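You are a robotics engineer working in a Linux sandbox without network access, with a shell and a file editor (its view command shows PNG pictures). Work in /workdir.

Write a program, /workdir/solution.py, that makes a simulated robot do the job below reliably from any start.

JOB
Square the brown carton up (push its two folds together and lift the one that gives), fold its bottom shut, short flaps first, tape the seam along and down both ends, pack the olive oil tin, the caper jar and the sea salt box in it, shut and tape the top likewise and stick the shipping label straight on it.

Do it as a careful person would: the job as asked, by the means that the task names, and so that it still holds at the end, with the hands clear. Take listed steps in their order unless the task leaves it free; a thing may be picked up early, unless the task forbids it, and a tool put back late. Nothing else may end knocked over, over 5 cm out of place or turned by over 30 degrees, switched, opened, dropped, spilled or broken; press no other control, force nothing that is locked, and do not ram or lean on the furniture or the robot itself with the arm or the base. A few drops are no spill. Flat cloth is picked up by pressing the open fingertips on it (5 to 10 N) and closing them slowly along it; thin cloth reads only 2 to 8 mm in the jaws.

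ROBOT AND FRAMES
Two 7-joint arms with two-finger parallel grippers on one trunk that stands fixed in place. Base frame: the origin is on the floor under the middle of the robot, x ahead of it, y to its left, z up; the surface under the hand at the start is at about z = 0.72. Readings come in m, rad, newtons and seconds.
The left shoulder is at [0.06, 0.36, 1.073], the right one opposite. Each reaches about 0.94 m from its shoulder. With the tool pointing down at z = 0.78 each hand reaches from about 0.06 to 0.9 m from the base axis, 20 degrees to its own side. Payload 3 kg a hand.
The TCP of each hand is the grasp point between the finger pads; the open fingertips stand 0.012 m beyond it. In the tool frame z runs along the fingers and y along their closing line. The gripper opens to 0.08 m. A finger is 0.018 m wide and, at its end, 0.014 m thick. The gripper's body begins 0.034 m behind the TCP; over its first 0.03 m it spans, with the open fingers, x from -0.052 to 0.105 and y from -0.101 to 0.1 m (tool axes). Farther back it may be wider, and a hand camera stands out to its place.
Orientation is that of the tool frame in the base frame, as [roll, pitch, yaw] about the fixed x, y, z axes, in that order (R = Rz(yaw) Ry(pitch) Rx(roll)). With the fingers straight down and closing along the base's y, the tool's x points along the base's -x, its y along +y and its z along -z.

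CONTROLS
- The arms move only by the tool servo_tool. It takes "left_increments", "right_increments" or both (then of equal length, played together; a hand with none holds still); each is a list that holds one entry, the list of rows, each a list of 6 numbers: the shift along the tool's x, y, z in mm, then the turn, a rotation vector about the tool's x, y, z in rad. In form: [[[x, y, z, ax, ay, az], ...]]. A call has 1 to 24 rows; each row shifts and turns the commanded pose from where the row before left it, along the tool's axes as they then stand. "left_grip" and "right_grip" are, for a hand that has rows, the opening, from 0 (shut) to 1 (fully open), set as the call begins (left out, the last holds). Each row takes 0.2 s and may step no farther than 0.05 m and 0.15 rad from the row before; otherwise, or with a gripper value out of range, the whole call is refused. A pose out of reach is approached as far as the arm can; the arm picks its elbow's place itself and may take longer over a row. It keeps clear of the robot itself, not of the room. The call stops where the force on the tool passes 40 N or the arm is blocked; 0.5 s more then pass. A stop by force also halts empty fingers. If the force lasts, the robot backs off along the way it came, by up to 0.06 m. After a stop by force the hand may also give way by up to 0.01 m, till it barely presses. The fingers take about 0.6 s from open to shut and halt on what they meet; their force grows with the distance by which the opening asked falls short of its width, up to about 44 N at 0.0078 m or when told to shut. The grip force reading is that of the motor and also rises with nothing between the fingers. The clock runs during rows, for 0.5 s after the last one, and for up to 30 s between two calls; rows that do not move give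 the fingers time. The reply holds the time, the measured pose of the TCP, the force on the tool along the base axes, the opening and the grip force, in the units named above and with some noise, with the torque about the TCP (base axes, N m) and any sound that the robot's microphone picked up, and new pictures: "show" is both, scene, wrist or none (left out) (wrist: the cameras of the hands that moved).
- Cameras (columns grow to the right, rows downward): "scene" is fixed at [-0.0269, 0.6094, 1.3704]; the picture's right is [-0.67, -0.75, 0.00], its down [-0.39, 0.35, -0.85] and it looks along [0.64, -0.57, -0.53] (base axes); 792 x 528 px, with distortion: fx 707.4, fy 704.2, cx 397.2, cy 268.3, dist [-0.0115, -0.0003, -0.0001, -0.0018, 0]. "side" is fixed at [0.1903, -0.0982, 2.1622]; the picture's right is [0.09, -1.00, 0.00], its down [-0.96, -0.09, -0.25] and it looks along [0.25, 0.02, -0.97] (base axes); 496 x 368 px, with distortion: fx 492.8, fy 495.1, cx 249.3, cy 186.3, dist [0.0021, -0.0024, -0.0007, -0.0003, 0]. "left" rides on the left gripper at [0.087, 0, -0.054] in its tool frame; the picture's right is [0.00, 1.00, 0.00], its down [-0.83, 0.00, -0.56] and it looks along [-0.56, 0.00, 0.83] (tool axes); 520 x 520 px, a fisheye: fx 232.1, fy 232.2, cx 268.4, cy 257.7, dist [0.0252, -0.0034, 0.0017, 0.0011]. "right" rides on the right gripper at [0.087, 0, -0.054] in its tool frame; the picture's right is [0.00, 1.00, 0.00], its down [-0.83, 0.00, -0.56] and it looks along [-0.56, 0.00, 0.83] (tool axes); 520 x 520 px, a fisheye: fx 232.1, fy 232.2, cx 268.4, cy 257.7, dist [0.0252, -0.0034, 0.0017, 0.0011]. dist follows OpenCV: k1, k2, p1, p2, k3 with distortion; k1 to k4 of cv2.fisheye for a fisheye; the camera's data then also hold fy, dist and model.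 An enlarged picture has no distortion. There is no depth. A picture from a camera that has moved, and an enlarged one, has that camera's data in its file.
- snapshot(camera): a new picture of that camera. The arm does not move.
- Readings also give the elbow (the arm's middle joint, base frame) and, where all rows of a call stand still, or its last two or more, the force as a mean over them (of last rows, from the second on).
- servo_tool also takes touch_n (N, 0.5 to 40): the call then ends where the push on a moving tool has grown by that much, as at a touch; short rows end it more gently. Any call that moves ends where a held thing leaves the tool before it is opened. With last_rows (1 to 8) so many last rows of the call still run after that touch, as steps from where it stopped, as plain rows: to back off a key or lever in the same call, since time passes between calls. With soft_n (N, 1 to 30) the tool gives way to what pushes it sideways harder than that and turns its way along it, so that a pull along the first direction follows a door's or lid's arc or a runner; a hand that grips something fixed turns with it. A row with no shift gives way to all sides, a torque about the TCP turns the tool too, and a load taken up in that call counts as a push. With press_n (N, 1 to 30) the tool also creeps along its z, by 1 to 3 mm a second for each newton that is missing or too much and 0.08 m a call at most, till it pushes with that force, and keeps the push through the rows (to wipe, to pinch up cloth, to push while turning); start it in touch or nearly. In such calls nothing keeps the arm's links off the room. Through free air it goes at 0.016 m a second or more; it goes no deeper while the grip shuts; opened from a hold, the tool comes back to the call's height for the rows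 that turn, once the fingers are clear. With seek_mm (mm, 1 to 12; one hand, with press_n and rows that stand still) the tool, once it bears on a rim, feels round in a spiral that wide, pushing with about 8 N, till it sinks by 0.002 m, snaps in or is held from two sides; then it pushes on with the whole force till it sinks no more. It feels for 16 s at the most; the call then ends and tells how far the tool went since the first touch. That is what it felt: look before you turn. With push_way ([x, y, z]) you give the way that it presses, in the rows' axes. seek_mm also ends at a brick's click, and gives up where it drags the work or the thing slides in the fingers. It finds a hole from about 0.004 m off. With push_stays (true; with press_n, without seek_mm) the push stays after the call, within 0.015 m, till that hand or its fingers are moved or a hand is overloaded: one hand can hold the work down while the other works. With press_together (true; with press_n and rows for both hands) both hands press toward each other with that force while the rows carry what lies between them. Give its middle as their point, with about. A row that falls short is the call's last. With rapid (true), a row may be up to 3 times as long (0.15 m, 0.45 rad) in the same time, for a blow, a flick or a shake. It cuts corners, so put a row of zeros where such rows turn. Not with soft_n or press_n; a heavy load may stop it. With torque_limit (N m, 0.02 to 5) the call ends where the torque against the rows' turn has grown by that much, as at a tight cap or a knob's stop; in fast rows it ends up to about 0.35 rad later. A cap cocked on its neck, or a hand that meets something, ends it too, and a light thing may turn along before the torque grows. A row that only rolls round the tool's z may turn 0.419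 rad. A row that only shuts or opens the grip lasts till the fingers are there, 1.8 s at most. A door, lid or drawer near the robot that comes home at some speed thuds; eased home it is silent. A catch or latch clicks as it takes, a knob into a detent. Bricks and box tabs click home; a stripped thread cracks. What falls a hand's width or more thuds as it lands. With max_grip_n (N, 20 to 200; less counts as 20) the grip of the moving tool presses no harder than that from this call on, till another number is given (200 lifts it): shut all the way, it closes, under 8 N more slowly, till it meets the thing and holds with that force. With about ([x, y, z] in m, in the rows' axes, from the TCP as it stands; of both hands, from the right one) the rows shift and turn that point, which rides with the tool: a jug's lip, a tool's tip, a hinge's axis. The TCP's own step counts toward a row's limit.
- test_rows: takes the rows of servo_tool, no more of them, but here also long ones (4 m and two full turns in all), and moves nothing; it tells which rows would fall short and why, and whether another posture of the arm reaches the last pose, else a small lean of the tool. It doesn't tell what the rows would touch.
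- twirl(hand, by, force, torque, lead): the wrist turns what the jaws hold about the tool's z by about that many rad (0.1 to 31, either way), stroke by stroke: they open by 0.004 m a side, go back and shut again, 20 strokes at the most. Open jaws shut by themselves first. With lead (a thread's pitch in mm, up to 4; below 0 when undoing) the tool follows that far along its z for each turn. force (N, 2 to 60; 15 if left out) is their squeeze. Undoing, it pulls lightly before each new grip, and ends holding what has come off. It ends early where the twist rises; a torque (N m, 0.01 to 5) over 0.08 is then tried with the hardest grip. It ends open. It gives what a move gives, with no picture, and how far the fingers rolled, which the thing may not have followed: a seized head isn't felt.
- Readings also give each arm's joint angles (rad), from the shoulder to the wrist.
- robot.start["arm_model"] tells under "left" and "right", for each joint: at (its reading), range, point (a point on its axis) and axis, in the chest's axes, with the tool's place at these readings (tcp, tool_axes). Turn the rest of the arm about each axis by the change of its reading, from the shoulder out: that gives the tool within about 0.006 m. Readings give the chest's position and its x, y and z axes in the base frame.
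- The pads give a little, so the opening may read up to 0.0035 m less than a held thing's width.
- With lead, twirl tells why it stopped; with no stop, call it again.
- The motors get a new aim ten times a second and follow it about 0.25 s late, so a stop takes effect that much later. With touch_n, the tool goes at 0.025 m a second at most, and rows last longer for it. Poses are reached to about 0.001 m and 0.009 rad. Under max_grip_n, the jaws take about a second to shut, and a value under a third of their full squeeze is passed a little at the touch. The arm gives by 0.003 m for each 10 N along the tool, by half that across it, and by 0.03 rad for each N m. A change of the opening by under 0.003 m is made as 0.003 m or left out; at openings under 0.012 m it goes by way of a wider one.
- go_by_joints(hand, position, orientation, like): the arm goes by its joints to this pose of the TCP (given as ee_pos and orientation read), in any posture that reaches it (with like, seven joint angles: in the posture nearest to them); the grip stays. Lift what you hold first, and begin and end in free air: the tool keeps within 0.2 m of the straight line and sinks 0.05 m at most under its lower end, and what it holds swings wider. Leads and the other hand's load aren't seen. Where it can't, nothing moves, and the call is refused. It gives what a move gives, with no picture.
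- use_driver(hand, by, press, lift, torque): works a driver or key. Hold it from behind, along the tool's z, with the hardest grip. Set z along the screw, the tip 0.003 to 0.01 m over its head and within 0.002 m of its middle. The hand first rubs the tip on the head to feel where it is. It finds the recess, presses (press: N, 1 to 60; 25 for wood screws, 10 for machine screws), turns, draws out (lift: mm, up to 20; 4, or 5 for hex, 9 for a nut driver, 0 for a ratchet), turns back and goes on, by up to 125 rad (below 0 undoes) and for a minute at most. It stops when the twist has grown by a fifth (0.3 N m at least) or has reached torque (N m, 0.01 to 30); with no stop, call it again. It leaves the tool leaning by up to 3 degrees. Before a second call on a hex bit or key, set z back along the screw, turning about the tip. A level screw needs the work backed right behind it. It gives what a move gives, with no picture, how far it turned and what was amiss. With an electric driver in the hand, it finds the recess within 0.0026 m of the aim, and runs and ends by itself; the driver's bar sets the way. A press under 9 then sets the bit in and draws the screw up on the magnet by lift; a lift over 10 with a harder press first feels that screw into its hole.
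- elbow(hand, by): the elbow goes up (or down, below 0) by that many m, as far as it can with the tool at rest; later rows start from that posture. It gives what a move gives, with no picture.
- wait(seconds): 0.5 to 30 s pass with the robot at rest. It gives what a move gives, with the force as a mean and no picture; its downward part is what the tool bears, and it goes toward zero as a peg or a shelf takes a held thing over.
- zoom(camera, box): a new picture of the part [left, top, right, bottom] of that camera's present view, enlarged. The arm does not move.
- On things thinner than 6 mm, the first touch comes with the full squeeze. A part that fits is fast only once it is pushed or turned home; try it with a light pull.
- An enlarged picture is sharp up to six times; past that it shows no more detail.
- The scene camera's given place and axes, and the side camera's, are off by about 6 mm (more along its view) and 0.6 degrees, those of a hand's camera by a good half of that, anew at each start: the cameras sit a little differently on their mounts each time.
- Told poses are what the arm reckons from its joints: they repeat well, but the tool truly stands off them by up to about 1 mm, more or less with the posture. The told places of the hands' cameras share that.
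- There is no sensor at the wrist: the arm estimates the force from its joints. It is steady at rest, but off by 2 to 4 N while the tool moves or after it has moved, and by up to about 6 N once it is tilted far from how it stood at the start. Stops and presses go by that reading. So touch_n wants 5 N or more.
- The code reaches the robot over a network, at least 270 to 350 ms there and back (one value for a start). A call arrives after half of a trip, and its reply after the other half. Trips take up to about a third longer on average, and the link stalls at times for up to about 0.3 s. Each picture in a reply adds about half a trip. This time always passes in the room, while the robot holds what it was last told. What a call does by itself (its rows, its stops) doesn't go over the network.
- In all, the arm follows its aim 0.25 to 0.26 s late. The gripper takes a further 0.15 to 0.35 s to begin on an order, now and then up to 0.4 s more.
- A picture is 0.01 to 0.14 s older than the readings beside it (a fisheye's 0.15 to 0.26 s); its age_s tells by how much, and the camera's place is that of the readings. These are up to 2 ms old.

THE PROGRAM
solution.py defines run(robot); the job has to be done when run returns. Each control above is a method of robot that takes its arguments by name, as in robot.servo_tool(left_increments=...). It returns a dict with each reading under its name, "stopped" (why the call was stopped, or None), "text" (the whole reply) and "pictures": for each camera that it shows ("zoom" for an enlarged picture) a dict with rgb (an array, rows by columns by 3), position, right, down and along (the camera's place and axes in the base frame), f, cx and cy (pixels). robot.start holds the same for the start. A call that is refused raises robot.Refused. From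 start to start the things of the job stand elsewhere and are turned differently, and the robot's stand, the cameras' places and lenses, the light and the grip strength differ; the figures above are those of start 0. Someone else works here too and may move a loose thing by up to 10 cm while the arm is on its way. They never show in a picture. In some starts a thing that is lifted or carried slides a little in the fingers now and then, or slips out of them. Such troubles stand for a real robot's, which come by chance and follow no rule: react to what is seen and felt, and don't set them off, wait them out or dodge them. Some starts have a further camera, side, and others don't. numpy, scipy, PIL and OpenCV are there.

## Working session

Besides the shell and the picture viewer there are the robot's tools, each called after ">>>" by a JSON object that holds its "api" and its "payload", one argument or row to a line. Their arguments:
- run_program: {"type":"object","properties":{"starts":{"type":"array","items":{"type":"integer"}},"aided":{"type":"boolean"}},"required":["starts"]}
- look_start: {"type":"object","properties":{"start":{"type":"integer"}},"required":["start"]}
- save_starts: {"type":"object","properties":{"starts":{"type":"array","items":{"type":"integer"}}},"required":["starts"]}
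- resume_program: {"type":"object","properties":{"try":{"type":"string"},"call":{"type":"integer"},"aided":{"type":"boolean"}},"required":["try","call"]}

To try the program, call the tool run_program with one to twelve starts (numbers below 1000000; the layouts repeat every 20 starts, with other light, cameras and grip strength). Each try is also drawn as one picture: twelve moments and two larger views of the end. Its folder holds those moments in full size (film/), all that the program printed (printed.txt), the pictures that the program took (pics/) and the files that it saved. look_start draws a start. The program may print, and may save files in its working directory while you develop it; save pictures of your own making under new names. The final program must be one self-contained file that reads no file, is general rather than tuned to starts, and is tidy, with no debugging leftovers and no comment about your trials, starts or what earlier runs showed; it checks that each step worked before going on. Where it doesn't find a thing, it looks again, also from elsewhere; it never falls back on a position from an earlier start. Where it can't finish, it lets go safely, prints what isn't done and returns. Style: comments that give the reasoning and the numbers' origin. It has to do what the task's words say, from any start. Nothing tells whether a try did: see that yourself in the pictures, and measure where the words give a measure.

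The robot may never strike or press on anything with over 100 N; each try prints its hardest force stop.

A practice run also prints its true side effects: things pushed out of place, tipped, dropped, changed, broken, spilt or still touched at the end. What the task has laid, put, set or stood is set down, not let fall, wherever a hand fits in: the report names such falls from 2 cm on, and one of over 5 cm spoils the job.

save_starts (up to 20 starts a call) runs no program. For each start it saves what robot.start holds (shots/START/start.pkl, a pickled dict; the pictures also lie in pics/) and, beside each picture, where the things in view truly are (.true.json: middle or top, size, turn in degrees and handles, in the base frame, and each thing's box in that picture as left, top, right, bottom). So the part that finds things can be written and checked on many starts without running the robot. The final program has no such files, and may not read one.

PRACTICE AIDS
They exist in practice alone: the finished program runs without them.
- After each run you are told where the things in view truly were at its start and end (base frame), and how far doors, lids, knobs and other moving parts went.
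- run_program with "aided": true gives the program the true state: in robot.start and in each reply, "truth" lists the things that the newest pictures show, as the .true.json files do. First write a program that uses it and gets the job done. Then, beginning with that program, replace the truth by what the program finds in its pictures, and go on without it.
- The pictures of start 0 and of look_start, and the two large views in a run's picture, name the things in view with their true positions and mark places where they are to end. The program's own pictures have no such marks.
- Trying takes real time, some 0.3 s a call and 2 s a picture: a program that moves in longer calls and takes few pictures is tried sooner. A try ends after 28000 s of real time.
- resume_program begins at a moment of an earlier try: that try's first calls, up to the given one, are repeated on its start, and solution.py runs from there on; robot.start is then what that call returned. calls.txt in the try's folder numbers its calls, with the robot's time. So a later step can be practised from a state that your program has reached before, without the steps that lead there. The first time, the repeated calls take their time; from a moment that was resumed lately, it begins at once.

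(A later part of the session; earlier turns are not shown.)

```bash
cd /workdir/dev; for f in lib2.py lib3.py lib4.py e8.py e6.py e10.py e32.py e39.py e40.py e43.py; do echo "#### $f"; cat $f; done
```

```text
#### lib2.py
E=0.1087; RR=0.012
TG=A(0.04,0,0.002)
def gunp(k,x,z,lean):
    Gw=k.C@rot(Y,-lean)@G0
    return k.at(x,0,z+TH)+Gw@(TG-ROLLER),Gw@DOWN
def diag(k,z,x=-0.04,lam=42,az=48):
    R=k.C@rot(Z,-az)@rot(Y,-lam)@frame(-Z,X)
    return touch(R,k.at(x,0,TH+z),Z,0.08),R
def sidep(k,z,lam=35):
    R=k.C@rot(X,-lam)@frame(-Z,Y); return touch(R,k.at(0,0.055,TH+z),Z,0.08),R
def tape(b,k):
    C=k.C; r=RR; g=lambda *a:gunp(k,*a); y=C[:,1]
    go(b,'right',shift(g(0.06,0.11,-10),-y*0.10),turn=0.1,step=0.03,tag='work')
    go(b,'right',g(E+0.02,0.08,-15),g(E+0.03,0.02,-25),turn=0.1,step=0.03,tag='work')
    b.move(right=g(E+r+0.012,-0.03,-25),step=0.02)
    b.move(right=g(E+r-0.009,-0.03,-25),step=0.003,hold=2,tag='on')
    b.move(right=[g(E+r-0.009,0,-25)]+[g(E+(r-0.008)*np.cos(a),(r-0.004)*np.sin(a),-25+10*np.sin(a)) for a in np.linspace(0,np.pi/2,6)]+[g(0.05,r-0.004,-10)],step=0.005,hold=2,tag='top')
    b.state(cams=('left','scene'),name='t')
    b.move(left=diag(k,0.04),step=0.01)
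    go(b,'left',shift(diag(k,0.08),y*0.15),shift(sidep(k,0.08),y*0.10),sidep(k,0.015)); b.move(left=sidep(k,-0.008),step=0.003,hold=2,tag='side')
    b.move(right=[g(-0.04,r-0.004,15),g(-E+0.01,r-0.004,30)],step=0.008,hold=2,tag='edge')
    b.move(right=[g(-E-r*0.5,r-0.005,40),g(-E-r-0.004,0.002,52),g(-E-r-0.004,-0.006,52)],step=0.004,hold=2,tag='round')
    b.move(right=g(-E-r+0.006,-0.008,52),step=0.003,hold=2,tag='in')
    b.move(right=[g(-E-r+0.006,-0.03,52),g(-E-r+0.006,-0.052,51)],step=0.004,hold=2,tag='leg'); print(b.q('right'))
    for th in (44,40):
        if 'snap' in b.move(right=g(-E-r+0.005,-0.052,th),turn=0.03,hold=2,tag=f'cut{th}')['text']: break
    b.move(right=g(-E-0.03,-0.052,40),step=0.004,hold=2,tag='off'); b.state('off',name='o')
    b.move(right=[g(-E-0.04,0.05,30),shift(g(-E,0.08,0),-y*0.2)])
    b.move(left=sidep(k,0.05),step=0.02)
#### lib3.py
HW=0.0505
def carry(b,hands,c0,way,**kw):
    """way: list of (centre, rotation since the start)"""
    P={h:b.cmd[h] for h in hands}
    return b.move(**{h:[(c+Q@(P[h][0]-c0),Q@P[h][1]) for c,Q in way] for h in hands},**kw)
def turnway(c0,yaw0,c1,yaw1,top):
    way=[(c0+Z*0.015,np.eye(3))]
    for t in np.linspace(0,1,15):
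        c=c0+(c1-c0)*t; c[2]=top; way.append((c,rot(Z,yaw0+(yaw1-yaw0)*t)@rot(Y,90*t)@rot(Z,-yaw0)))
    return way+[(c1+Z*0.012,way[-1][1])]
def wallp(k,s,gap,lam,x=0,z=-0.025,w=0.05):
    R=k.C@rot(X,-s*lam)@frame(-Z,s*Y); n=s*k.C[:,1]
    return touch(R,k.at(x,s*(0.07+TH+gap),z),n,w),R
def swivel(b,k,yaw):
    S=lambda k,s,g:wallp(k,s,g,30,w=0.08)
    go(b,'left',up(S(k,1,0.05),0.12),gl=0.08); go(b,'right',up(S(k,-1,0.05),0.12),gr=0.08)
    b.move(left=S(k,1,0.02),right=S(k,-1,0.02),step=0.02); b.move(left=S(k,1,0.001),right=S(k,-1,0.001),step=0.004)
    ks=[Box(k.o,a,k.o[2]) for a in np.linspace(k.yaw,yaw,12)]; k=ks[-1]
    b.move(left=[S(j,1,0.0) for j in ks],right=[S(j,-1,0.0) for j in ks],hold=1,tag='swivel')
    b.move(left=S(k,1,0.03),right=S(k,-1,0.03),step=0.01)
def squeeze_turn(b,k,c1,yaw1):
    S=lambda s,g:wallp(k,s,g,82,x=-0.055,z=-0.02)
    b.move(left=S(1,0.03),right=S(-1,0.03),gl=0.05,gr=0.05); b.move(left=S(1,0.015),right=S(-1,0.015),step=0.01); b.move(left=S(1,-0.005),right=S(-1,-0.005),step=0.003,hold=2,tag='squeeze')
    c0=k.at(0,0,-HW); c1=A(*c1,T+E); way=turnway(c0,k.yaw,c1,yaw1,T+0.17)
    carry(b,('left','right'),c0,way+[],step=0.012,turn=0.09,hold=1,tag='turned'); b.state('air',name='sq')
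    b.move(**{h:up(b.cmd[h],-0.012) for h in b.cmd},step=0.003,hold=1,tag='down')
    y=rot(Z,yaw1)[:,1]
    b.move(left=[shift(b.cmd['left'],y*0.025),shift(b.cmd['left'],y*0.06+Z*0.15)],right=[shift(b.cmd['right'],-y*0.025),shift(b.cmd['right'],-y*0.06+Z*0.15)])
def tip_up(b,c0,yaw0,rise,reach,c1,yaw1,az=-10):
    C=rot(Z,yaw0); R=C@rot(Z,az)@frame(X,Y); P=c0+C@A(-reach+0.016,0,rise); back=-C[:,0]
    go(b,'left',(P+back*0.08+Z*0.15,rot(C[:,1],40)@R),(P+back*0.05,R),gl=0.04,tag='pre'); b.state('pre',('left',),name='tip')
    b.move(left=(P,R),step=0.02); b.grip('left',0,hold=3,tag='pinch')
    carry(b,('left',),c0,turnway(c0,yaw0,c1,yaw1,T+0.17),step=0.015,turn=0.1,hold=1,tag='tipped'); b.state('air',('scene','left'),name='tip2')
    b.move(left=up(b.cmd['left'],-0.012),step=0.003,hold=1,tag='down'); b.grip('left',0.03,hold=1); b.move(left=up(b.cmd['left'],0.1))
def splay_pose(k,s,be,back=0):
    C=k.C; lean=np.interp(be,[-90,-20],[3,20]); R=C@rot(X,-s*lean)@frame(-Z,s*Y); r=np.interp(be,[-150,-90],[0.045,0.055])
    n=C@rot(X,s*be)@(s*Y); u=C@rot(X,s*be)@Z
    return touch(R,k.at(0,s*0.07,0)+u*r-n*back,-n,0.06),R
def splay(b,k,amax):
    S=lambda s,be,back=0:splay_pose(k,s,be,back)
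    go(b,'left',up(S(1,0,0.0),0.1),gl=0.06); go(b,'right',shift(up(S(-1,0,0.0),0.1),-k.C[:,1]*0.1),up(S(-1,0,0.0),0.1),gr=0.06)
    b.move(left=up(S(1,0,0.018),0.04),right=up(S(-1,0,0.018),0.04),step=0.02); b.move(left=S(1,0,0.018),right=S(-1,0,0.018),step=0.005)
    for xs in (np.arange(0,-31,-3),np.arange(-35,-91,-5),np.arange(-95,amax-1,-5)):
        b.move(left=[S(1,x) for x in xs],right=[S(-1,x) for x in xs],step=0.005,hold=2,tag='splay'); b.state(cams=('left','right'))
    xs=np.arange(amax,-59,8)
    b.move(left=[S(1,x,0.003) for x in xs]+[up(S(1,-60),0.15)],right=[S(-1,x,0.003) for x in xs]+[up(S(-1,-60),0.15)],step=0.02)
HOME={'left':[0.5,0,0,2,0,1.1,0],'right':[0,0,0,2,0,1.1,0]}
#### lib4.py
def pack(b,k,c,yaw,ztop,width,off,lean_pick,lean_put,x,ztip,force,depth=0.015):
    """grip 'off' before the middle (camera side is +), hand yaw = carton's -180"""
    yaw=min((yaw+a for a in (-360,-180,0,180)),key=lambda a:abs(a+100)); G=rot(Z,yaw+180)
    R=G@rot(Y,lean_pick)@frame(-Z,X); P=A(c[0],c[1],ztop-depth)-G[:,0]*off-R[:,2]*0.012
    go(b,'left',(A(P[0],P[1],1.02),R),up((P,R),0.06),gl=0.08); b.move(left=(P,R),step=0.015)
    f0=b.force('left'); b.grip('left',0,hold=3,max_grip_n=force,tag='grip')
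    b.move(left=up((P,R),0.03),step=0.01,hold=3,tag='lift'); b.move(left=(A(P[0],P[1],1.0),R),step=0.03)
    R2=k.C@rot(Y,lean_put)@frame(-Z,X); Q=k.at(x,0,0); Q[2]=ztip; Q-=R2[:,2]*0.012
    go(b,'left',(A(Q[0],Q[1],1.0),R2),step=0.03,turn=0.1); b.state('over',('left','scene'))
    b.move(left=up((Q,R2),0.04),step=0.02,hold=2,tag='in'); b.move(left=(Q,R2),step=0.004,hold=2,tag='down')
    b.grip('left',width+0.006,hold=3,tag='open'); b.move(left=up((Q,R2),0.04),step=0.01); b.move(left=(A(Q[0],Q[1],0.97),R2)); b.state('packed',('left',),name=f'p{b.n}')
    print([(n,t['centre'],t['yaw'],t['tilt']) for n,t in b.truth.items() if n in('olive oil tin','caper jar','sea salt box')])
def raise_pose(k,s,be,back=0):
    C=k.C; R=C@rot(X,-s*25)@frame(-Z,s*Y); n=C@rot(X,s*be)@(s*Y); u=C@rot(X,s*be)@Z; h=k.at(0,s*0.07,0)
    if be<-25: return h+u*FL+n*TH+R[:,0]*(0.009+back),R
    return touch(R,h+u*0.058+n*(TH+back),n,0.06),R
def unsplay(b,k,a0,amax):
    S=lambda s,be,back=0:raise_pose(k,s,be,back)
    go(b,'left',up(S(1,a0,0.015),0.15),gl=0.06,max_grip_n=200); go(b,'right',up(S(-1,a0,0.015),0.15),gr=0.06)
    b.move(left=up(S(1,a0,0.015),0.04),right=up(S(-1,a0,0.015),0.04)); b.move(left=S(1,a0,0.015),right=S(-1,a0,0.015),step=0.008)
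    for xs in (np.arange(a0,-40,4),np.arange(-40,1,4)):
        b.move(left=[S(1,x) for x in xs],right=[S(-1,x) for x in xs],step=0.005,hold=2,tag='raise'); b.state(cams=('left','right'))
    for am in amax:
        xs=np.arange(0,am+1,4); b.move(left=[S(1,x) for x in xs],right=[S(-1,x) for x in xs],hold=2,tag=f'raise{am}'); b.state(cams=('left','right'))
        xs=np.arange(am,-40,-8); b.move(left=[S(1,x) for x in xs],right=[S(-1,x) for x in xs],hold=2); b.state('rest',cams=('left','right'))
        if b.truth['brown carton back top flap']['now']>-3: break
        xs=np.arange(-36,1,6); b.move(left=[S(1,x) for x in xs],right=[S(-1,x) for x in xs])
    b.move(left=up(b.cmd['left'],0.15),right=up(b.cmd['right'],0.15))
def edge_short(k,s,al,lift=0):
    C=k.C; lam=np.interp(al,[0,25,60,90],[20,30,25,15]); d=np.interp(al,[0,15,40,70],[.003,.003,.002,.001])
    R=C@rot(Y,s*lam)@frame(-Z,Y); n=C@rot(Y,-s*al)@(s*X); u=C@rot(Y,-s*al)@Z
    p=k.at(s*0.105,0.02,-.004)+n*TH
    if al+lam<85: p=p+u*0.0665-R@A(0,0,0.012)
    else: p=touch(R,p+u*np.interp(al,[60,80],[0.060,0.052]),n,0)
    return p+Z*(lift-d),R
def fold_one(b,k,s,amax):
    S=lambda *a:edge_short(k,s,*a)
    go(b,'left',S(0,0.08),gl=0); b.move(left=S(0,0.015),step=0.02); b.move(left=S(0),step=0.003)
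    for xs in (np.arange(2,41,2),np.arange(43,amax+1,3)):
        b.move(left=[S(x) for x in xs],hold=2,tag='short'); b.state(cams=('left',))
    b.move(left=[S(x,0.003) for x in np.arange(amax,45,-8)]+[S(45,0.08)]); b.state('rest',cams=('left',))

def fold_long(b,k):
    C=k.C; y=C[:,1]
    def hold(z,x=0,tilt=0):
        R=C@rot(X,-8)@rot(Y,tilt)@frame(-Z,Y); return touch(R,k.at(x,0.028,z),Z,0.08),R
    go(b,'right',shift(edge(k,-1,0,0.1),-y*0.14),gr=0.06)
    go(b,'left',hold(0.12,0.01,18),gl=0.08); b.move(left=hold(0.055,0.01,18),step=0.02)
    b.move(left=[hold(0.006,0.008,18),hold(0.004,-0.005,18),hold(0.0,-0.005,5),hold(-0.006)],step=0.005,turn=0.05,tag='hold'); b.state(cams=('left',))
    b.move(right=[shift(edge(k,-1,0,0.02),-y*0.05),edge(k,-1,0,0.015)]); b.move(right=edge(k,-1,0),step=0.003)
    b.move(right=[edge(k,-1,x) for x in np.arange(2,39,2)],hold=2,tag='B38'); b.state(cams=('left',))
    b.move(left=[hold(0.07),shift(hold(0.12),y*0.04)],step=0.02)
    b.move(left=edge(k,1,0,0.012),gl=0.06); b.move(left=edge(k,1,0),step=0.003)
    b.move(left=[edge(k,1,x) for x in np.arange(2,39,2)],hold=2,tag='A38'); b.state(cams=('left',))
    xs=np.arange(41,93,3)
    b.move(left=[edge(k,1,x) for x in xs],right=[edge(k,-1,x) for x in xs],hold=2,tag='shut')
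    b.move(right=shift(edge(k,-1,92),C@A(0.045,-0.012,0)),step=0.008,tag='slid')
    xs=np.arange(85,34,-8)
    b.move(left=[edge(k,1,x,0.004) for x in xs]+[shift(edge(k,1,35,0.03),y*0.03)]); b.state('one',cams=('left',))
    D=diag(k,-0.009); back=lambda d:shift(D,-D[1][:,2]*d)
    go(b,'left',back(0.12),gl=0.08); b.move(left=back(0.03),step=0.01); b.move(left=D,step=0.004,hold=2,tag='holdboth')
    P=b.cmd['right']; b.move(right=[shift(P,-P[1][:,2]*0.05),shift(P,-P[1][:,2]*0.08+Z*0.12)],step=0.02)
#### e8.py
T=0.72
def run(robot):
    b=Bot(robot)
    t=b.truth['brown carton']; c=np.array(t['centre']); c[2]=T
    C=rot(Z,t['yaw']+90)
    def tip(side,lean,y,z,dx=0):
        R=C@rot(X,-side*lean)@frame(-Z,side*Y)
        return c+C@A(dx,y,z)-R@A(-0.009,0,0.012),R
    L=lambda d,z=0: tip(1,8,0.105-d,0.003+z); R=lambda d,z=0: tip(-1,8,-0.245+d,0.009+z)
    b.move(left=L(-0.01,0.1),right=R(-0.006,0.1),gl=0.05,gr=0.05)
    b.move(left=L(-0.01),right=R(-0.006),step=0.01,tag='down')
    b.move(left=L(0.011),right=R(0.011),step=0.002,hold=2)
    b.move(left=L(0.011),right=R(0.011,0.015),step=0.002,hold=2)
    def pre(a): return np.interp(a,[8,14,25,60,90,125],[0.011,0.006,0.003,0.002,0.001,0.0])
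    def both(th,sh):
        phi=max(0,th-62); lam=np.interp(th,[30,62],[8,14])
        a=np.radians(th-phi); f=np.radians(phi); p=pre(th)
        yl=-0.105+0.21*np.cos(f)+sh; zl=0.21*np.sin(f)
        yr=-0.105-0.14*np.cos(a)+sh; zr=0.14*np.sin(a)
        return tip(1,lam,yl+0.003*np.sin(np.radians(th))-p,zl+0.003-0.003*np.sin(f)), tip(-1,np.interp(th,[20,60],[8,0]),yr+p-0.004*np.sin(np.radians(min(th,90))),zr+0.004-0.005*np.sin(a))
    def go(ths,tag,sh):
        w=[both(x,s) for x,s in zip(ths,np.interp(ths,[10,60],[0,sh]))]
        b.move(left=[x[0] for x in w],right=[x[1] for x in w],hold=2,tag=tag); b.state(tag,name=tag)
    go(np.arange(10,63,2),'a062',-0.07)
    go(np.arange(64,123,3),'a122',-0.07); go(np.arange(119,61,-3),'b062',-0.07)
    l,r=b.cmd['left'],b.cmd['right']
    b.move(left=(l[0]+A(0,0.02,0.01),l[1]),right=(r[0]+A(0,-0.03,-0.005),r[1]),step=0.004,tag='rel')
    b.move(left=(l[0]+A(0,0.2,0.25),l[1]),right=(r[0]+A(0,-0.03,0.08),r[1]),tag='away'); b.state('away',('scene','right'),name='c')
    def drag(th1,over,tag):
        t=b.truth['brown carton']; c=np.array(t['centre']); c[2]=T; C=rot(Z,t['yaw']+90)
        th0=[b.truth[k]['now'] for k in ('brown carton left wall','brown carton right wall') if k in b.truth][0]
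        Rr=C@frame(-Z,-Y)
        def P(th,d): return c+C@A(0,-0.105+0.02-0.14*np.cos(np.radians(th)),0.0074+0.14*np.sin(np.radians(th))+0.012-d),Rr
        b.move(right=P(th0,-0.02)); b.move(right=P(th0,0),step=0.004)
        ths=np.r_[np.arange(th0+2,th1,3),th1]
        b.move(right=[P(x,over) for x in ths],hold=2,tag=tag); b.state(tag,('scene','right'),name=tag)
        b.move(right=[P(x,np.interp(x,[90,120],[-0.002,0])) for x in np.arange(th1,84,-3)]+[P(84,-0.05)]); b.state(tag+'r',('scene','right'))
    drag(121,0.002,'d121'); drag(121,0.002,'e121'); drag(150,0.002,'f150'); drag(172,0.002,'g172')
#### e6.py
T=0.72
def run(robot):
    b=Bot(robot)
    t=b.truth['brown carton']; c=np.array(t['centre']); c[2]=T
    C=rot(Z,t['yaw']+90)
    def tip(side,lean,y,z,dx=0):
        R=C@rot(X,-side*lean)@frame(-Z,side*Y)
        return c+C@A(dx,y,z)-R@A(-0.009,0,0.012),R
    # left fold at y=.105, HR at -.105
    L=lambda d,z=0: tip(1,8,0.105-d,0.003+z,-0.012); R=lambda d,z=0: tip(-1,8,-0.245+d,0.009+z,-0.012)
    # slide left a little to clear the gun roll
    b.move(left=L(-0.01,0.1),right=R(-0.006,0.1),gl=0.04,gr=0.04)
    b.move(left=L(-0.01),right=R(-0.006),step=0.01,tag='down')
    b.move(left=L(0.011),right=R(0.011),step=0.002,hold=2)
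    b.move(left=L(0.011),right=R(0.011,0.015),step=0.002,hold=2,tag='lift')
    b.state()
    def pre(a): return np.interp(a,[8,14,25,60,90,125],[0.011,0.006,0.003,0.002,0.001,0.0])
    def both(th,phi,lam):
        a=np.radians(th-phi); f=np.radians(phi); p=pre(th)
        yl=-0.105+0.21*np.cos(f); zl=0.21*np.sin(f)
        yr=-0.105-0.14*np.cos(a); zr=0.14*np.sin(a)
        return tip(1,lam,yl+0.003*np.sin(np.radians(th))-p,zl+0.003-0.003*np.sin(f),-0.012), tip(-1,np.interp(th,[20,60],[8,0]),yr+p-0.004*np.sin(np.radians(min(th,90))),zr+0.004-0.005*np.sin(a),-0.012)
    def go(ths,tag):
        w=[both(x,max(0,x-68),np.interp(x,[30,62],[8,18])) for x in ths]
        b.move(left=[x[0] for x in w],right=[x[1] for x in w],hold=2,tag=tag); b.state(tag,name=tag)
    go(np.arange(10,41,2),'a040'); go(np.arange(42,69,2),'a068'); go(np.arange(70,91,2),'a090'); go(np.arange(92,107,2),'a106'); go(np.arange(108,123,2),'a122')
    go(np.arange(120,103,-2),'b104'); go(np.arange(102,95,-2),'b096')
    l,r=b.cmd['left'],b.cmd['right']
    b.move(left=(l[0]+C@A(0,0.015,0),C@rot(X,-30)@frame(-Z,Y)),step=0.001,tag='rel1'); b.state('rel1',name='c1')
    b.move(left=(l[0]+C@A(0,0.04,0),C@rot(X,-42)@frame(-Z,Y)),step=0.002,tag='rel2'); b.state('rel2',name='c2')
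    l=b.cmd['left']
    b.move(left=(l[0]+C@A(0,0.03,0.12),l[1]),right=(r[0]+A(0,-0.03,0.12),r[1]),tag='away'); b.state('away',name='c3')
#### e10.py
T=0.72
def run(robot):
    b=Bot(robot)
    l,r=b.cmd['left'],b.cmd['right']
    b.move(left=(l[0]+A(0,0.05,0.25),l[1]),right=(r[0]+A(0,-0.03,0.15),r[1]))
    b.move(right=(A(0.55,-0.55,1.1),down(0)))
    P=A(0.418,-0.25,0.846)
    R=rot(Z,-20)@frame(X,Y)
    b.move(left=[(A(0.35,-0.1,1.05),rot(Y,50)@R),(P-A(0.06,0,-0.05),R),(P-A(0.05,0,0),R)],gl=0.04,tag='pre'); b.state('pre',('scene','left'),name='a')
    b.move(left=(P,R),step=0.02,tag='at')
    b.grip('left',0,hold=3,tag='grip'); b.state('grip',name='b')
    b.move(left=(P+A(0,0.02,0.08),R),step=0.02,hold=3,tag='lift'); b.state('lift',name='c')
    b.move(left=(A(0.55,-0.2,1.0),rot(Y,90)@R),step=0.02,turn=0.1,hold=3,tag='tip'); b.state('tip',name='d')
    R2=rot(Z,90)@rot(Y,90)@R
    b.move(left=(A(0.50,-0.13,0.97),R2),step=0.02,turn=0.1,hold=3,tag='yaw'); b.state('yaw',name='e')
    b.move(left=(A(0.50,-0.13,T+0.241-0.022+0.001),R2),step=0.004,hold=3,tag='set'); b.state('set',name='f')
    b.grip('left',0.03,hold=3,tag='open'); b.state('open',name='g')
    print(b.truth)
#### e32.py
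def main(b):
    k=locate(b,0.892); print(k.o,k.yaw)
    for h,y in (('left',0.1),('right',-0.45)):
        p,R=b.cmd[h]; go(b,h,(A(p[0],p[1],1.08),R))
    go(b,'right',(A(0.55,-0.5,1.1),down(0)))
    shift_by_flap(b,'left',k,Box((0.48,-0.2),40,0.892),1)
    k=locate(b,0.892,'a'); print(k.o,k.yaw)
    fold_long(b,k); k=locate(b,0.892,'b'); print(k.o,k.yaw)
    P=gun_grip(A(0.463,-0.509,0.749)+rot(Z,10)@A(0.007,0,0),10); take_gun(b,P)
    tape(b,k)
    look_end(b,k,-1,'a0'); b.move(left=shift(b.cmd['left'],k.C@A(0.05,0.12,0.1))); look_end(b,k,1,'a1')
#### e39.py
def main(b):
    k=Box((0.4765,-0.196),40,0.892)
    go(b,'left',(A(0.4,0.1,1.15),down(-40))); b.joints('left',(A(0.45,0.15,1.15),down(-40)),HOME['left'])
    P=gun_grip(A(0.463,-0.509,0.749)+rot(Z,10)@A(0.007,0,0),10); put_gun(b,P)
    swivel(b,k,0); k=locate(b,0.892); 
    squeeze_turn(b,k,(0.51,-0.2),-10)
    go(b,'right',(A(0.55,-0.5,1.1),down(0)))
    tip_up(b,A(0.51,-0.2,T+E),-10,0.105+TH/2,0.117,A(0.48,-0.2,T+TH+HW),43)
    b.joints('left',(A(0.5,0.1,1.1),down(-80)),HOME['left'])
    k=locate(b,0.823); print(k.o,k.yaw)
    splay(b,k,-140); go(b,'right',(A(0.55,-0.5,1.1),down(0))); k=locate(b,0.823); print(k.o,k.yaw)
    pack(b,k,(0.422,0.16),-38,0.76,0.054,0.045,-14,0,-0.012,0.782,30)
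    pack(b,k,(0.596,0.136),-100,0.785,0.052,0,12,12,-0.063,0.786,25)
    pack(b,k,(0.755,0.088),-99,0.76,0.054,0.012,0,0,-0.004,0.789,20,depth=0.02)
    k=locate(b,0.823); print(k.o,k.yaw)
    unsplay(b,k,-76,(16,32,44)); go(b,'right',(A(0.55,-0.5,1.1),down(0))); k=locate(b,0.823,'u'); print(k.o,k.yaw)
#### e40.py
def main(b):
    k=locate(b,0.823); print(k.o,k.yaw)
    pack(b,k,(0.422,0.16),-38,0.76,0.054,0.045,-14,0,-0.006,0.782,30)
    pack(b,k,(0.596,0.136),-100,0.785,0.052,0,16,16,-0.072,0.789,25)
    pack(b,k,(0.755,0.088),-99,0.76,0.054,0.012,0,0,-0.002,0.789,20,depth=0.02)
    k=locate(b,0.823); print(k.o,k.yaw)
    unsplay(b,k,-76,(24,)); go(b,'right',(A(0.55,-0.5,1.1),down(0))); k=locate(b,0.823,'u'); print(k.o,k.yaw)
    fold_one(b,k,-1,112); fold_one(b,k,1,101)
    k=locate(b,0.823,'v'); print(k.o,k.yaw)
    fold_long(b,k); go(b,'right',(A(0.55,-0.38,1.05),down(100))); k=locate(b,0.823,'w',('scene','left','right')); print(k.o,k.yaw)
    P=gun_grip(A(0.463,-0.509,0.749)+rot(Z,10)@A(0.007,0,0),10); take_gun(b,P)
    tape(b,k)
    go(b,'left',(A(0.4,0.1,1.1),down(-40))); b.joints('left',(A(0.45,0.15,1.15),down(-40)),HOME['left']); put_gun(b,P); b.state('end',('scene','left','right'),name='x')
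#### e43.py
def lab(b,tag,name=None):
    b.truth={}; b.snap('left',name and name+'l'); b.snap('scene'); b.snap('right',name and name+'r'); t=b.truth.get('shipping label'); print('   ',tag,t and {k:v for k,v in t.items() if k not in('name','box','size')})
def main(b):
    k=Box((0.479,-0.202),40,0.825)
    go(b,'right',(A(0.62,-0.32,0.98),down(130)))
    go(b,'left',(A(0.5,0.1,1.1),down(-80))); b.joints('left',(A(0.5,0.1,1.1),down(-80)),HOME['left'])
    tip=A(0.686+0.020,-0.045,0.795+0.012)
    def H(tip,yaw,pitch):
        R=rot(Z,yaw)@rot(Y,pitch)@frame(X,Y); return tip-R[:,2]*0.012,R
    go(b,'left',H(tip+A(-0.04,0,0.15),0,35),H(tip+A(-0.04,0,0.03),0,35),gl=0.04); b.move(left=H(tip+A(-0.04,0,-0.006),0,35),step=0.01)
    b.move(left=[H(tip+A(-0.004,0,-0.006),0,35),H(tip,0,35)],step=0.005,hold=1,tag='at'); lab(b,'at','b')
    b.grip('left',0,hold=3,tag='pinch'); lab(b,'pinched')
    b.move(left=[H(tip+A(-dx,0,dz),0,35) for dx,dz in ((0.01,0.004),(0.03,0.015),(0.06,0.04),(0.08,0.13))],step=0.005,hold=2,tag='pull'); lab(b,'pull')
    L=lambda x,z,p:H(k.at(0.057+x/1000,0.0355,z/1000),k.yaw,p)
    go(b,'left',L(-67,110,35),step=0.02,turn=0.07,hold=3); lab(b,'over','c')
    for i,w in enumerate(([L(-67,69,35)],[L(-78,54,35),L(-86,38,40)],[L(-89,25,48),L(-88,17,55)])):
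        b.move(left=w,step=0.004,turn=0.04,hold=2,tag='lay'); lab(b,'lay',f'd{i}')
    b.grip('left',0.012,hold=3,tag='open'); lab(b,'open','e')
    b.move(left=L(-118,20,55),step=0.003,hold=2,tag='back'); lab(b,'back','f')
    b.move(left=[L(-135,35,55),L(-135,100,70)],step=0.01); lab(b,'away','g')
    go(b,'right',(A(0.55,-0.5,1.1),down(0)))
    P=lambda x,z:(k.at(x,0.0355,z+0.012),down(k.yaw-180))
    go(b,'left',P(0.038,0.08),gl=0.03)
    for x in (0.038,0,-0.03):
        b.move(left=P(x,0.03),step=0.02); b.move(left=P(x,-0.003),step=0.004,hold=2,tag='press'); b.move(left=P(x,0.04),step=0.01); lab(b,'pressed')
    b.move(left=P(-0.05,0.12)); lab(b,'end','h')
```

```bash
cd /workdir/dev; for f in kin.py aik.py ortho.py tab.py mk.sh L M s9.py; do echo "#### $f"; cat $f; done; ls ../runs | tail -50 | tr '\n' ' '; ls ../shots; ls ../shots/0
```

```text
#### kin.py
import numpy as np, pickle, sys
from scipy.spatial.transform import Rotation as Rot
sys.path.insert(0,'/workdir/dev')
import builtins
from lib0 import A,unit,rot,frame,X,Y,Z,DOWN,down,fm
S=pickle.load(open('/workdir/shots/6/start.pkl','rb'))
CH=np.array([0,0,1.073])
def rodr(a,t):
    K=np.array([[0,-a[2],a[1]],[a[2],0,-a[0]],[-a[1],a[0],0]]); return np.eye(3)+np.sin(t)*K+(1-np.cos(t))*K@K
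class Arm:
    def __init__(s,h):
        m=S['arm_model'][h]; s.h=h; s.at=np.array(m['at']); s.lim=np.array(m['range']); s.pt=np.array(m['point'])+CH
        s.ax=np.array([unit(a) for a in m['axis']]); s.tcp=np.array(m['tcp'])+CH; s.R=Rot.from_matrix(np.array(m['tool_axes']).T).as_matrix()
    def fk(s,q):
        R=np.eye(3); t=np.zeros(3); P=[];W=[]
        for i in range(7):
            P.append(R@s.pt[i]+t); W.append(R@s.ax[i])
            Ri=rodr(s.ax[i],q[i]-s.at[i]); t=t+R@(s.pt[i]-Ri@s.pt[i]); R=R@Ri
        return R@s.tcp+t,R@s.R,np.array(P),np.array(W)
    def ik(s,p,R,q,it=60,null=0.05):
        q=q.copy(); mid=s.lim.mean(1); half=(s.lim[:,1]-s.lim[:,0])/2
        for k in range(it):
            p0,R0,P,W=s.fk(q); e=np.r_[p-p0,0.3*Rot.from_matrix(R@R0.T).as_rotvec()]
            J=np.r_[np.cross(W,p0-P).T,0.3*W.T]
            Ji=J.T@np.linalg.inv(J@J.T+1e-4*np.eye(6))
            g=-null*((q-mid)/half)**5*8 if k<it-8 else np.zeros(7)
            d=Ji@e+(np.eye(7)-Ji@J)@g
            d*=min(1,0.3/ (np.abs(d).max()+1e-9)); q=np.clip(q+d,s.lim[:,0],s.lim[:,1])
            if np.abs(d).max()<1e-4: break
        p0,R0,P,W=s.fk(q)
        return q,np.linalg.norm(p-p0)+0.3*np.linalg.norm(Rot.from_matrix(R@R0.T).as_rotvec())
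    def margin(s,q): return np.minimum(q-s.lim[:,0],s.lim[:,1]-q)
    def follow(s,poses,q=None,step=0.04,turn=0.15,it=12):
        """track straight segments, as servo rows do; returns [(q,err,minmargin)] at each pose"""
        q=s.at.copy() if q is None else q; out=[]
        p0,R0=s.fk(q)[:2]
        for p,R in poses:
            rv=Rot.from_matrix(R0.T@R).as_rotvec(); n=int(max(np.linalg.norm(p-p0)/step,np.linalg.norm(rv)/turn))+1; worst=0; mm=9
            for j in range(1,n+1):
                q,e=s.ik(p0+(p-p0)*j/n,R0@Rot.from_rotvec(rv*j/n).as_matrix(),q,it); worst=max(worst,e); mm=min(mm,s.margin(q).min())
            out.append((q,worst,mm)); p0,R0=p,R
        return out
ARM={h:Arm(h) for h in ('left','right')}
def show(h,poses,q=None,names=None):
    a=ARM[h]
    for i,(q,e,m) in enumerate(a.follow(poses,q)):
        P=a.fk(q)[2]
        builtins.print(names[i] if names else i,h[0],'err%.3f'%e,'mm%.2f'%m,'j%d'%(a.margin(q).argmin()+1),fm(q,2),'elb',fm(P[3],2),'wr',fm(P[4],2))
    return q
#### aik.py
"""analytic IK (all postures) + capsule model, physical Franka conventions inside; q in reading conventions outside"""
from kin import *
print=builtins.print
SH={'right':A(0.06,-0.36,1.073),'left':A(0.06,0.36,1.073)}
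def nrm(v): return v/np.linalg.norm(v,axis=-1,keepdims=True)
def dot(a,b): return (a*b).sum(-1)
def ang(a,b,ax): return np.arctan2(dot(np.cross(a,b),ax),dot(a,b))
LIM=ARM['right'].lim
L1=np.hypot(.316,.0825); L2=np.hypot(.384,.0825); B1=np.arctan2(.0825,.316); B2=np.arctan2(.0825,.384)
def sols(h,p,R,n=90):
    sg=1 if h=='right' else -1; lim=ARM[h].lim
    q7=np.linspace(lim[6,0],lim[6,1],n); z=R[:,2]; S=SH[h]
    th=-sg*q7
    x6=(-R[:,0])*np.cos(th)[:,None]+np.cross(z,-R[:,0])*np.sin(th)[:,None]   # from wrist point to flange axis
    Pw=p-0.207*z-0.088*x6; a6=np.cross(x6,z)
    d=np.linalg.norm(Pw-S,axis=1); u=(Pw-S)/d[:,None]
    with np.errstate(invalid='ignore'):
        gw=np.arccos((d*d+L2*L2-L1*L1)/(2*d*L2)); gs=np.arccos((d*d+L1*L1-L2*L2)/(2*d*L1))
        g=gw+B2; up_=u-a6*dot(u,a6)[:,None]; m=np.linalg.norm(up_,axis=1); up_/=m[:,None]; e=np.arccos(np.cos(g)/m)
    out=[]
    for s in (1,-1):
        a5=up_*np.cos(e)[:,None]+s*np.cross(a6,up_)*np.sin(e)[:,None]
        v=-nrm(a5-u*dot(a5,u)[:,None]); a4=np.cross(v,u)
        t=gs+B1; a3=u*np.cos(t)[:,None]+v*np.sin(t)[:,None]; El=S+L1*(u*np.cos(gs)[:,None]+v*np.sin(gs)[:,None])
        q4=t+g; q6=ang(a5,np.broadcast_to(z,a5.shape),a6); q6=(q6+1.8)%(2*np.pi)-1.8; q5=ang(a4,a6,a5)
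        for s2 in (1,-1):
            q2=s2*np.arccos(a3[:,2]); q1=np.arctan2(s2*a3[:,1],s2*a3[:,0]); a2=np.c_[-np.sin(q1),np.cos(q1),0*q1]; q3=ang(a2,a4,a3)
            q=np.c_[sg*q1,q2,sg*q3,q4,sg*q5,q6,q7]; out.append(np.c_[q,El])
    o=np.vstack(out); o=o[~np.isnan(o).any(1)]
    mg=np.minimum(o[:,:7]-lim[:,0],lim[:,1]-o[:,:7]).min(1)
    return o[mg>0,:7],o[mg>0,7:],mg[mg>0]
def caps(h,q):
    p,R,P,W=ARM[h].fk(q); sg=1 if h=='right' else -1; S=SH[h]; a3=sg*W[2]; a4=W[3]; a5=sg*W[4]; a6=W[5]; z=R[:,2]; w=P[4]; E=P[3]; x,y=R[:,0],R[:,1]
    f=p-0.207*z; bl=unit(-x+y) 
    return dict(base=(S-Z*0.3,S-Z*0.1,.075),sh=(S-W[1]*.06,S+W[1]*.06,.06),upper=(S+a3*.1,S+a3*.25,.06),elbow=(E-a4*.06,E+a4*.06,.06),fore=(w-a5*.33,w-a5*.22,.06),
      strut=(w-a5*.2+a6*.07,w-a5*.05+a6*.085,.028),cheek=(w-a6*.0,w+a6*.075,.055),l6=(f-z*.035,f+z*.09,.048),
      hand=(p-z*.07-y*.075,p-z*.07+y*.075,.035),cam=(p+x*.087-z*.054,p+x*.035-z*.115,.02))
def segd(a,b,c,d):
    t=np.linspace(0,1,12)[:,None]; P=a+(b-a)*t; v=d-c; s=np.clip((P-c)@v/(v@v),0,1)[:,None]; return np.linalg.norm(P-c-s*v,axis=1).min()
def gap(ql,qr):
    Lc,Rc=caps('left',ql),caps('right',qr)
    return min((segd(*a[:2],*b[:2])-a[2]-b[2],i+'/'+j) for i,a in Lc.items() for j,b in Rc.items())
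def selfgap(h,q):
    c=caps(h,q); return min((segd(*c[i][:2],*c[j][:2])-c[i][2]-c[j][2],i+'/'+j) for i in ('cheek','l6','hand','cam') for j in ('base','sh','upper'))
def best(h,p,R):
    q,E,m=sols(h,p,R)
    if not len(q): return None,-1
    i=np.argmax(E[:,2]+np.minimum(m,0.25)*0.5-0.002*np.abs(q[:,[0,2,4]]).sum(1)); return q[i],m[i]
if __name__=='__main__':
    for h in ARM:
        a=ARM[h]; p,R=a.fk(a.at)[:2]; q,E,m=sols(h,p,R,400); i=np.abs(q-a.at).sum(1).argmin(); print(q[i],a.at,len(q))
        q0=np.array([.3,.5,.4,2.2,.9,1.3,-.5]); p,R=a.fk(q0)[:2]; q,E,m=sols(h,p,R,400); i=np.abs(q-q0).sum(1).argmin(); print(q[i])
#### ortho.py
exec(open('/workdir/dev/lib0.py').read())
import builtins,glob; print=builtins.print
def rundir(i): return glob.glob(f'/workdir/runs/04[01]_start{i}')[0]
def ortho(c,z,x0,x1,y0,y1,res):
    xs=np.arange(x1,x0,-res); ys=np.arange(y1,y0,-res)
    P=np.stack([*np.meshgrid(xs,ys,indexing='ij'),np.full((len(xs),len(ys)),z)],-1)
    uv=project(c,P).astype(np.float32)
    return cv2.remap(c['rgb'],uv[...,0],uv[...,1],cv2.INTER_LINEAR)
if __name__=='__main__':
    ims=[]
    for i in range(20):
        d=rundir(i); res=0.0028
        l=ortho(load(d+'/v0_left'),T,0.2,1.05,-0.72,0.4,res); r=ortho(load(d+'/v0_right'),T,0.2,1.05,-0.72,0.4,res)
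        k=int((0.4+0.15)/res); o=np.hstack([l[:,:k],r[:,k:]])[...,::-1].copy()
        for x in np.arange(.3,1.01,.1):
            for y in np.arange(-.7,.41,.1): cv2.circle(o,(int((0.4-y)/res),int((1.05-x)/res)),1,(0,0,255) if abs(y)>.01 and abs(x-.5)>.01 else (0,255,255),-1)
        cv2.putText(o,str(i),(4,20),0,0.7,(0,0,255),2); ims.append(o)
    cv2.imwrite('/tmp/a.jpg',np.vstack([np.hstack(ims[k:k+4]) for k in range(0,20,4)]),[1,88])
#### tab.py
import json,pickle,numpy as np
def truth(i):
    T={}
    for c in ['scene','side','left','right']:
        try:
            for t in json.load(open(f'/workdir/shots/{i}/pics/000_{c}.true.json'))['things']: T[t['name']]=t
        except FileNotFoundError: pass
    return T
if __name__=='__main__':
  for i in range(20):
    T=truth(i); s=f'{i:2d} '
    for k,n in [('brown carton','C'),('red tape gun','G'),('shipping label','L'),('olive oil tin','T'),('caper jar','J'),('sea salt box','S'),('carton leaflet','F'),('black lid','B')]:
        t=T.get(k)
        s+= f"{n}({t['centre'][0]:.2f},{t['centre'][1]:+.2f},{t['yaw']:+4.0f}) " if t else n+'(      -        ) '
    print(s)
#### mk.sh
#!/bin/bash
# usage: mk.sh file1 file2 ... -> solution.py
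cd /workdir/dev; cat "$@" > ../solution.py
#### L
#!/bin/bash
d=$(ls -d /workdir/runs/* | sort -V | tail -1); echo $d; cat $d/log.txt | cut -c1-${1:-200}; tail -5 $d/printed.txt 2>/dev/null
#### M
#!/usr/bin/env python3
"""M cols width names... : montage of pictures of the last run -> /tmp/a.jpg"""
import sys,glob,cv2,numpy as np,os,re
ds=sorted(glob.glob('/workdir/runs/*'),key=lambda d:int(os.path.basename(d).split('_')[0]))
d=ds[-1]; a=sys.argv[1:]
if a[0].startswith('@'): d=[x for x in ds if int(os.path.basename(x).split('_')[0])==int(a[0][1:])][0]; a=a[1:]
n,w=int(a[0]),int(a[1]); fs=[]
for p in a[2:]: fs+=sorted(glob.glob(os.path.join(d,p+'.png')))
ims=[]
for f in fs:
    i=cv2.imread(f); i=cv2.resize(i,(w,int(w*i.shape[0]/i.shape[1])),interpolation=cv2.INTER_AREA)
    cv2.putText(i,os.path.basename(f)[:-4],(4,16),0,0.5,(0,255,255),1,cv2.LINE_AA); ims.append(i)
rows=[]
for k in range(0,len(ims),n):
    r=ims[k:k+n]; h=max(i.shape[0] for i in r)
    r=np.hstack([np.pad(i,((0,h-i.shape[0]),(0,0),(0,0))) for i in r]); rows.append(np.pad(r,((0,0),(0,n*w-r.shape[1]),(0,0))))
cv2.imwrite('/tmp/a.jpg',np.vstack(rows),[1,90])
#### s9.py
import os; os.environ['FLIP']='0'
from s7 import *
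def diag(k,x,lam,az=45,z=0):
    R=k.C@rot(Z,-az)@rot(Y,-lam)@frame(-Z,-X); return touch(R,k.at(x,0,TH+z),Z,0.08),R
def sidep(k,lam=45):
    Rl=k.C@rot(X,-lam)@frame(-Z,Y); return touch(Rl,k.at(0,0.055,TH),Z,0.08),Rl
def full(k,tilt,u=0.04):
    Ps=[gp(k,*w,tilt,u) for w in PATH]; qs=[];m=9
    for P in Ps:
        q,El,mg=sols('right',*P[:2],60)
        if not len(q): return None
        i=np.argmax(El[:,2]+np.minimum(mg,0.25)*0.5+np.minimum(q[:,3],1.2)*0.3); qs.append(q[i]); m=min(m,mg[i])
    S=SH['right']; g=9; RC=[]
    for q,P in zip(qs,Ps):
        Rc=caps('right',q); Gc=guncaps(*P[2:]); own=dict(S=(S,S+Z*.001,.12),upper=Rc['upper'],base=Rc['base']); RC.append({**Rc,**Gc})
        g=min(g,mind(own,{**Gc,'cam':Rc['cam'],'hand':Rc['hand']})[0],selfgap('right',q)[0],mind({x:Rc[x] for x in('fore','strut','elbow')},Gc)[0])
    out=[min(q[3] for q in qs),m,g]
    for P,idx in ((diag(k,-.04,45),(0,1,2)),(sidep(k),(2,3,4,5,6))):
        ql,ml=best('left',*P)
        out.append(min(mind(caps('left',ql),RC[i])[0] for i in idx) if ql is not None and ml>.1 else -.099)
    return out
if __name__=='__main__':
  import sys
  tilt=int(sys.argv[1]); ys=(30,40,50,60,70)
  for top in (0.892,0.821):
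    print('tilt',tilt,'top',top,''.join(f'{y:20d}' for y in ys))
    for cx in (.43,.46,.49):
      for cy in (-.1,-.15,-.2,-.25,-.3):
        s=f'{cx:.2f} {cy:.2f} '
        for yaw in ys:
            o=full(Box((cx,cy),yaw,top),tilt); s+=f'|{o[0]:4.1f}{o[1]*100:3.0f}{o[2]*1000:4.0f}{o[3]*1000:4.0f}{o[4]*1000:4.0f}' if o else '|'+' '*19
        print(s)
029_start5 030_start5 031_start5 032_start5 033_start5 034_start5 035_start5 036_start5 037_start5 038_start5 039_start5 040_start0 040_start1 040_start10 040_start11 040_start2 040_start3 040_start4 040_start5 040_start6 040_start7 040_start8 040_start9 041_start12 041_start13 041_start14 041_start15 041_start16 041_start17 041_start18 041_start19 041_start30 042_start5 043_start5 044_start5 045_start5 046_start5 047_start5 048_start5 049_start5 050_start5 051_start5 052_start5 053_start5 054_start5 055_start5 056_start5 057_start5 058_start5 059_start5 0
1
10
11
12
13
14
15
16
17
18
19
2
3
4
5
6
7
8
9
pics
start.pkl
```

```bash
cd /workdir/dev; python3 ortho.py; python3 tab.py; nproc; free -g
```

```text
 0 C(0.50,-0.02, -61) G(0.56,-0.35, +11) L(0.78,+0.06, -89) T(0.42,+0.19, -87) J(0.76,+0.17,-163) S(0.63,+0.16,+100) F(      -        ) B(0.43,+0.36, -90) 
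 1 C(0.52,-0.13,-102) G(      -        ) L(0.71,-0.04, -76) T(0.45,+0.08,-110) J(0.76,+0.09, +89) S(0.61,+0.11, -26) F(      -        ) B(0.43,+0.27, -90) 
 2 C(0.53,-0.03, -72) G(      -        ) L(0.75,+0.07, -87) T(0.48,+0.25,  +9) J(0.59,+0.16, -26) S(0.83,+0.20,+160) F(      -        ) B(      -        ) 
 3 C(0.48,-0.21, -63) G(      -        ) L(0.73,-0.12, -98) T(0.47,+0.11, +25) J(0.48,-0.02,+133) S(0.79,+0.01, -42) F(      -        ) B(      -        ) 
 4 C(0.55,-0.03, -95) G(      -        ) L(0.70,+0.08, -69) T(0.42,+0.14,-178) J(0.36,+0.24,+135) S(0.58,+0.16, -43) F(      -        ) B(0.38,+0.36, -90) 
 5 C(0.52,-0.12, -90) G(      -        ) L(0.74,-0.04, -90) T(0.42,+0.16, -38) J(0.60,+0.14, -19) S(0.76,+0.09, -99) F(      -        ) B(0.43,+0.27, -90) 
 6 C(0.48,-0.04, -91) G(0.54,-0.37,  +9) L(0.72,-0.04,-111) T(0.47,+0.21,-140) J(0.59,+0.12,+103) S(0.72,+0.19,+168) F(      -        ) B(0.43,+0.36, -90) 
 7 C(0.42,-0.16, -95) G(0.49,-0.52,  +9) L(0.71,-0.05,-113) T(0.40,+0.05,-157) J(0.59,-0.02,-117) S(0.64,+0.08,-107) F(      -        ) B(      -        ) 
 8 C(0.48,-0.05, -98) G(      -        ) L(0.66,-0.01,-108) T(0.33,+0.14,-129) J(0.47,+0.14, -36) S(0.61,+0.12, +12) F(      -        ) B(      -        ) 
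 9 C(0.47,-0.23, -90) G(0.50,-0.58, +10) L(0.69,-0.14, -90) T(0.47,+0.07, -24) J(0.40,-0.06,+127) S(0.66,+0.04, +92) F(      -        ) B(      -        ) 
10 C(0.37,-0.02, -97) G(      -        ) L(0.61,-0.01, -85) T(0.32,+0.20, -58) J(0.52,+0.25, +34) S(0.53,+0.13,+140) F(      -        ) B(      -        ) 
11 C(0.54,-0.20, -81) G(0.55,-0.51,  +8) L(0.71,-0.05,-101) T(0.41,+0.06, +41) J(0.68,+0.09, -97) S(0.56,+0.04,-124) F(      -        ) B(      -        ) 
12 C(0.41,-0.11,-105) G(      -        ) L(0.61,+0.02, -97) T(0.45,+0.10,  -6) J(0.64,+0.13,-163) S(0.41,+0.23, +17) F(      -        ) B(      -        ) 
13 C(0.47,-0.09, -77) G(0.59,-0.42, +11) L(0.70,-0.04, -78) T(0.43,+0.14, +78) J(0.62,+0.17,-176) S(0.52,+0.12, -82) F(      -        ) B(      -        ) 
14 C(0.48,-0.12, -90) G(0.48,-0.46, +11) L(0.67,-0.01, -77) T(0.39,+0.14, -69) J(0.31,-0.00,+151) S(0.62,+0.13, +62) F(0.76,-0.35, -91) B(      -        ) 
15 C(0.55,-0.06,-105) G(      -        ) L(0.75,-0.16, -70) T(0.54,+0.18,-160) J(0.68,+0.10,+161) S(0.84,+0.06,-172) F(      -        ) B(0.48,+0.27, -90) 
16 C(0.45,-0.23, -87) G(      -        ) L(0.67,-0.08,-110) T(0.40,-0.02, -57) J(0.52,-0.05, -48) S(0.55,+0.04, +94) F(      -        ) B(0.38,+0.17, -90) 
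17 C(0.49,-0.20,-123) G(0.48,-0.51, +10) L(0.74,-0.06, -85) T(0.38,+0.04,-125) J(0.54,-0.01, +19) S(0.65,+0.04,-102) F(      -        ) B(      -        ) 
18 C(0.42,-0.12, -92) G(      -        ) L(0.65,-0.03, -95) T(0.37,+0.08, +61) J(0.51,+0.09, +38) S(0.62,+0.09,-162) F(0.79,-0.33, -91) B(      -        ) 
19 C(0.55,-0.13, -88) G(0.59,-0.46,  +8) L(0.76,-0.11,-107) T(0.51,+0.08,-105) J(0.62,+0.12,-128) S(0.77,+0.12,+164) F(      -        ) B(      -        ) 
2
               total        used        free      shared  buff/cache   available
Mem:               3           0           3           0           0           3
Swap:              0           0           0
```

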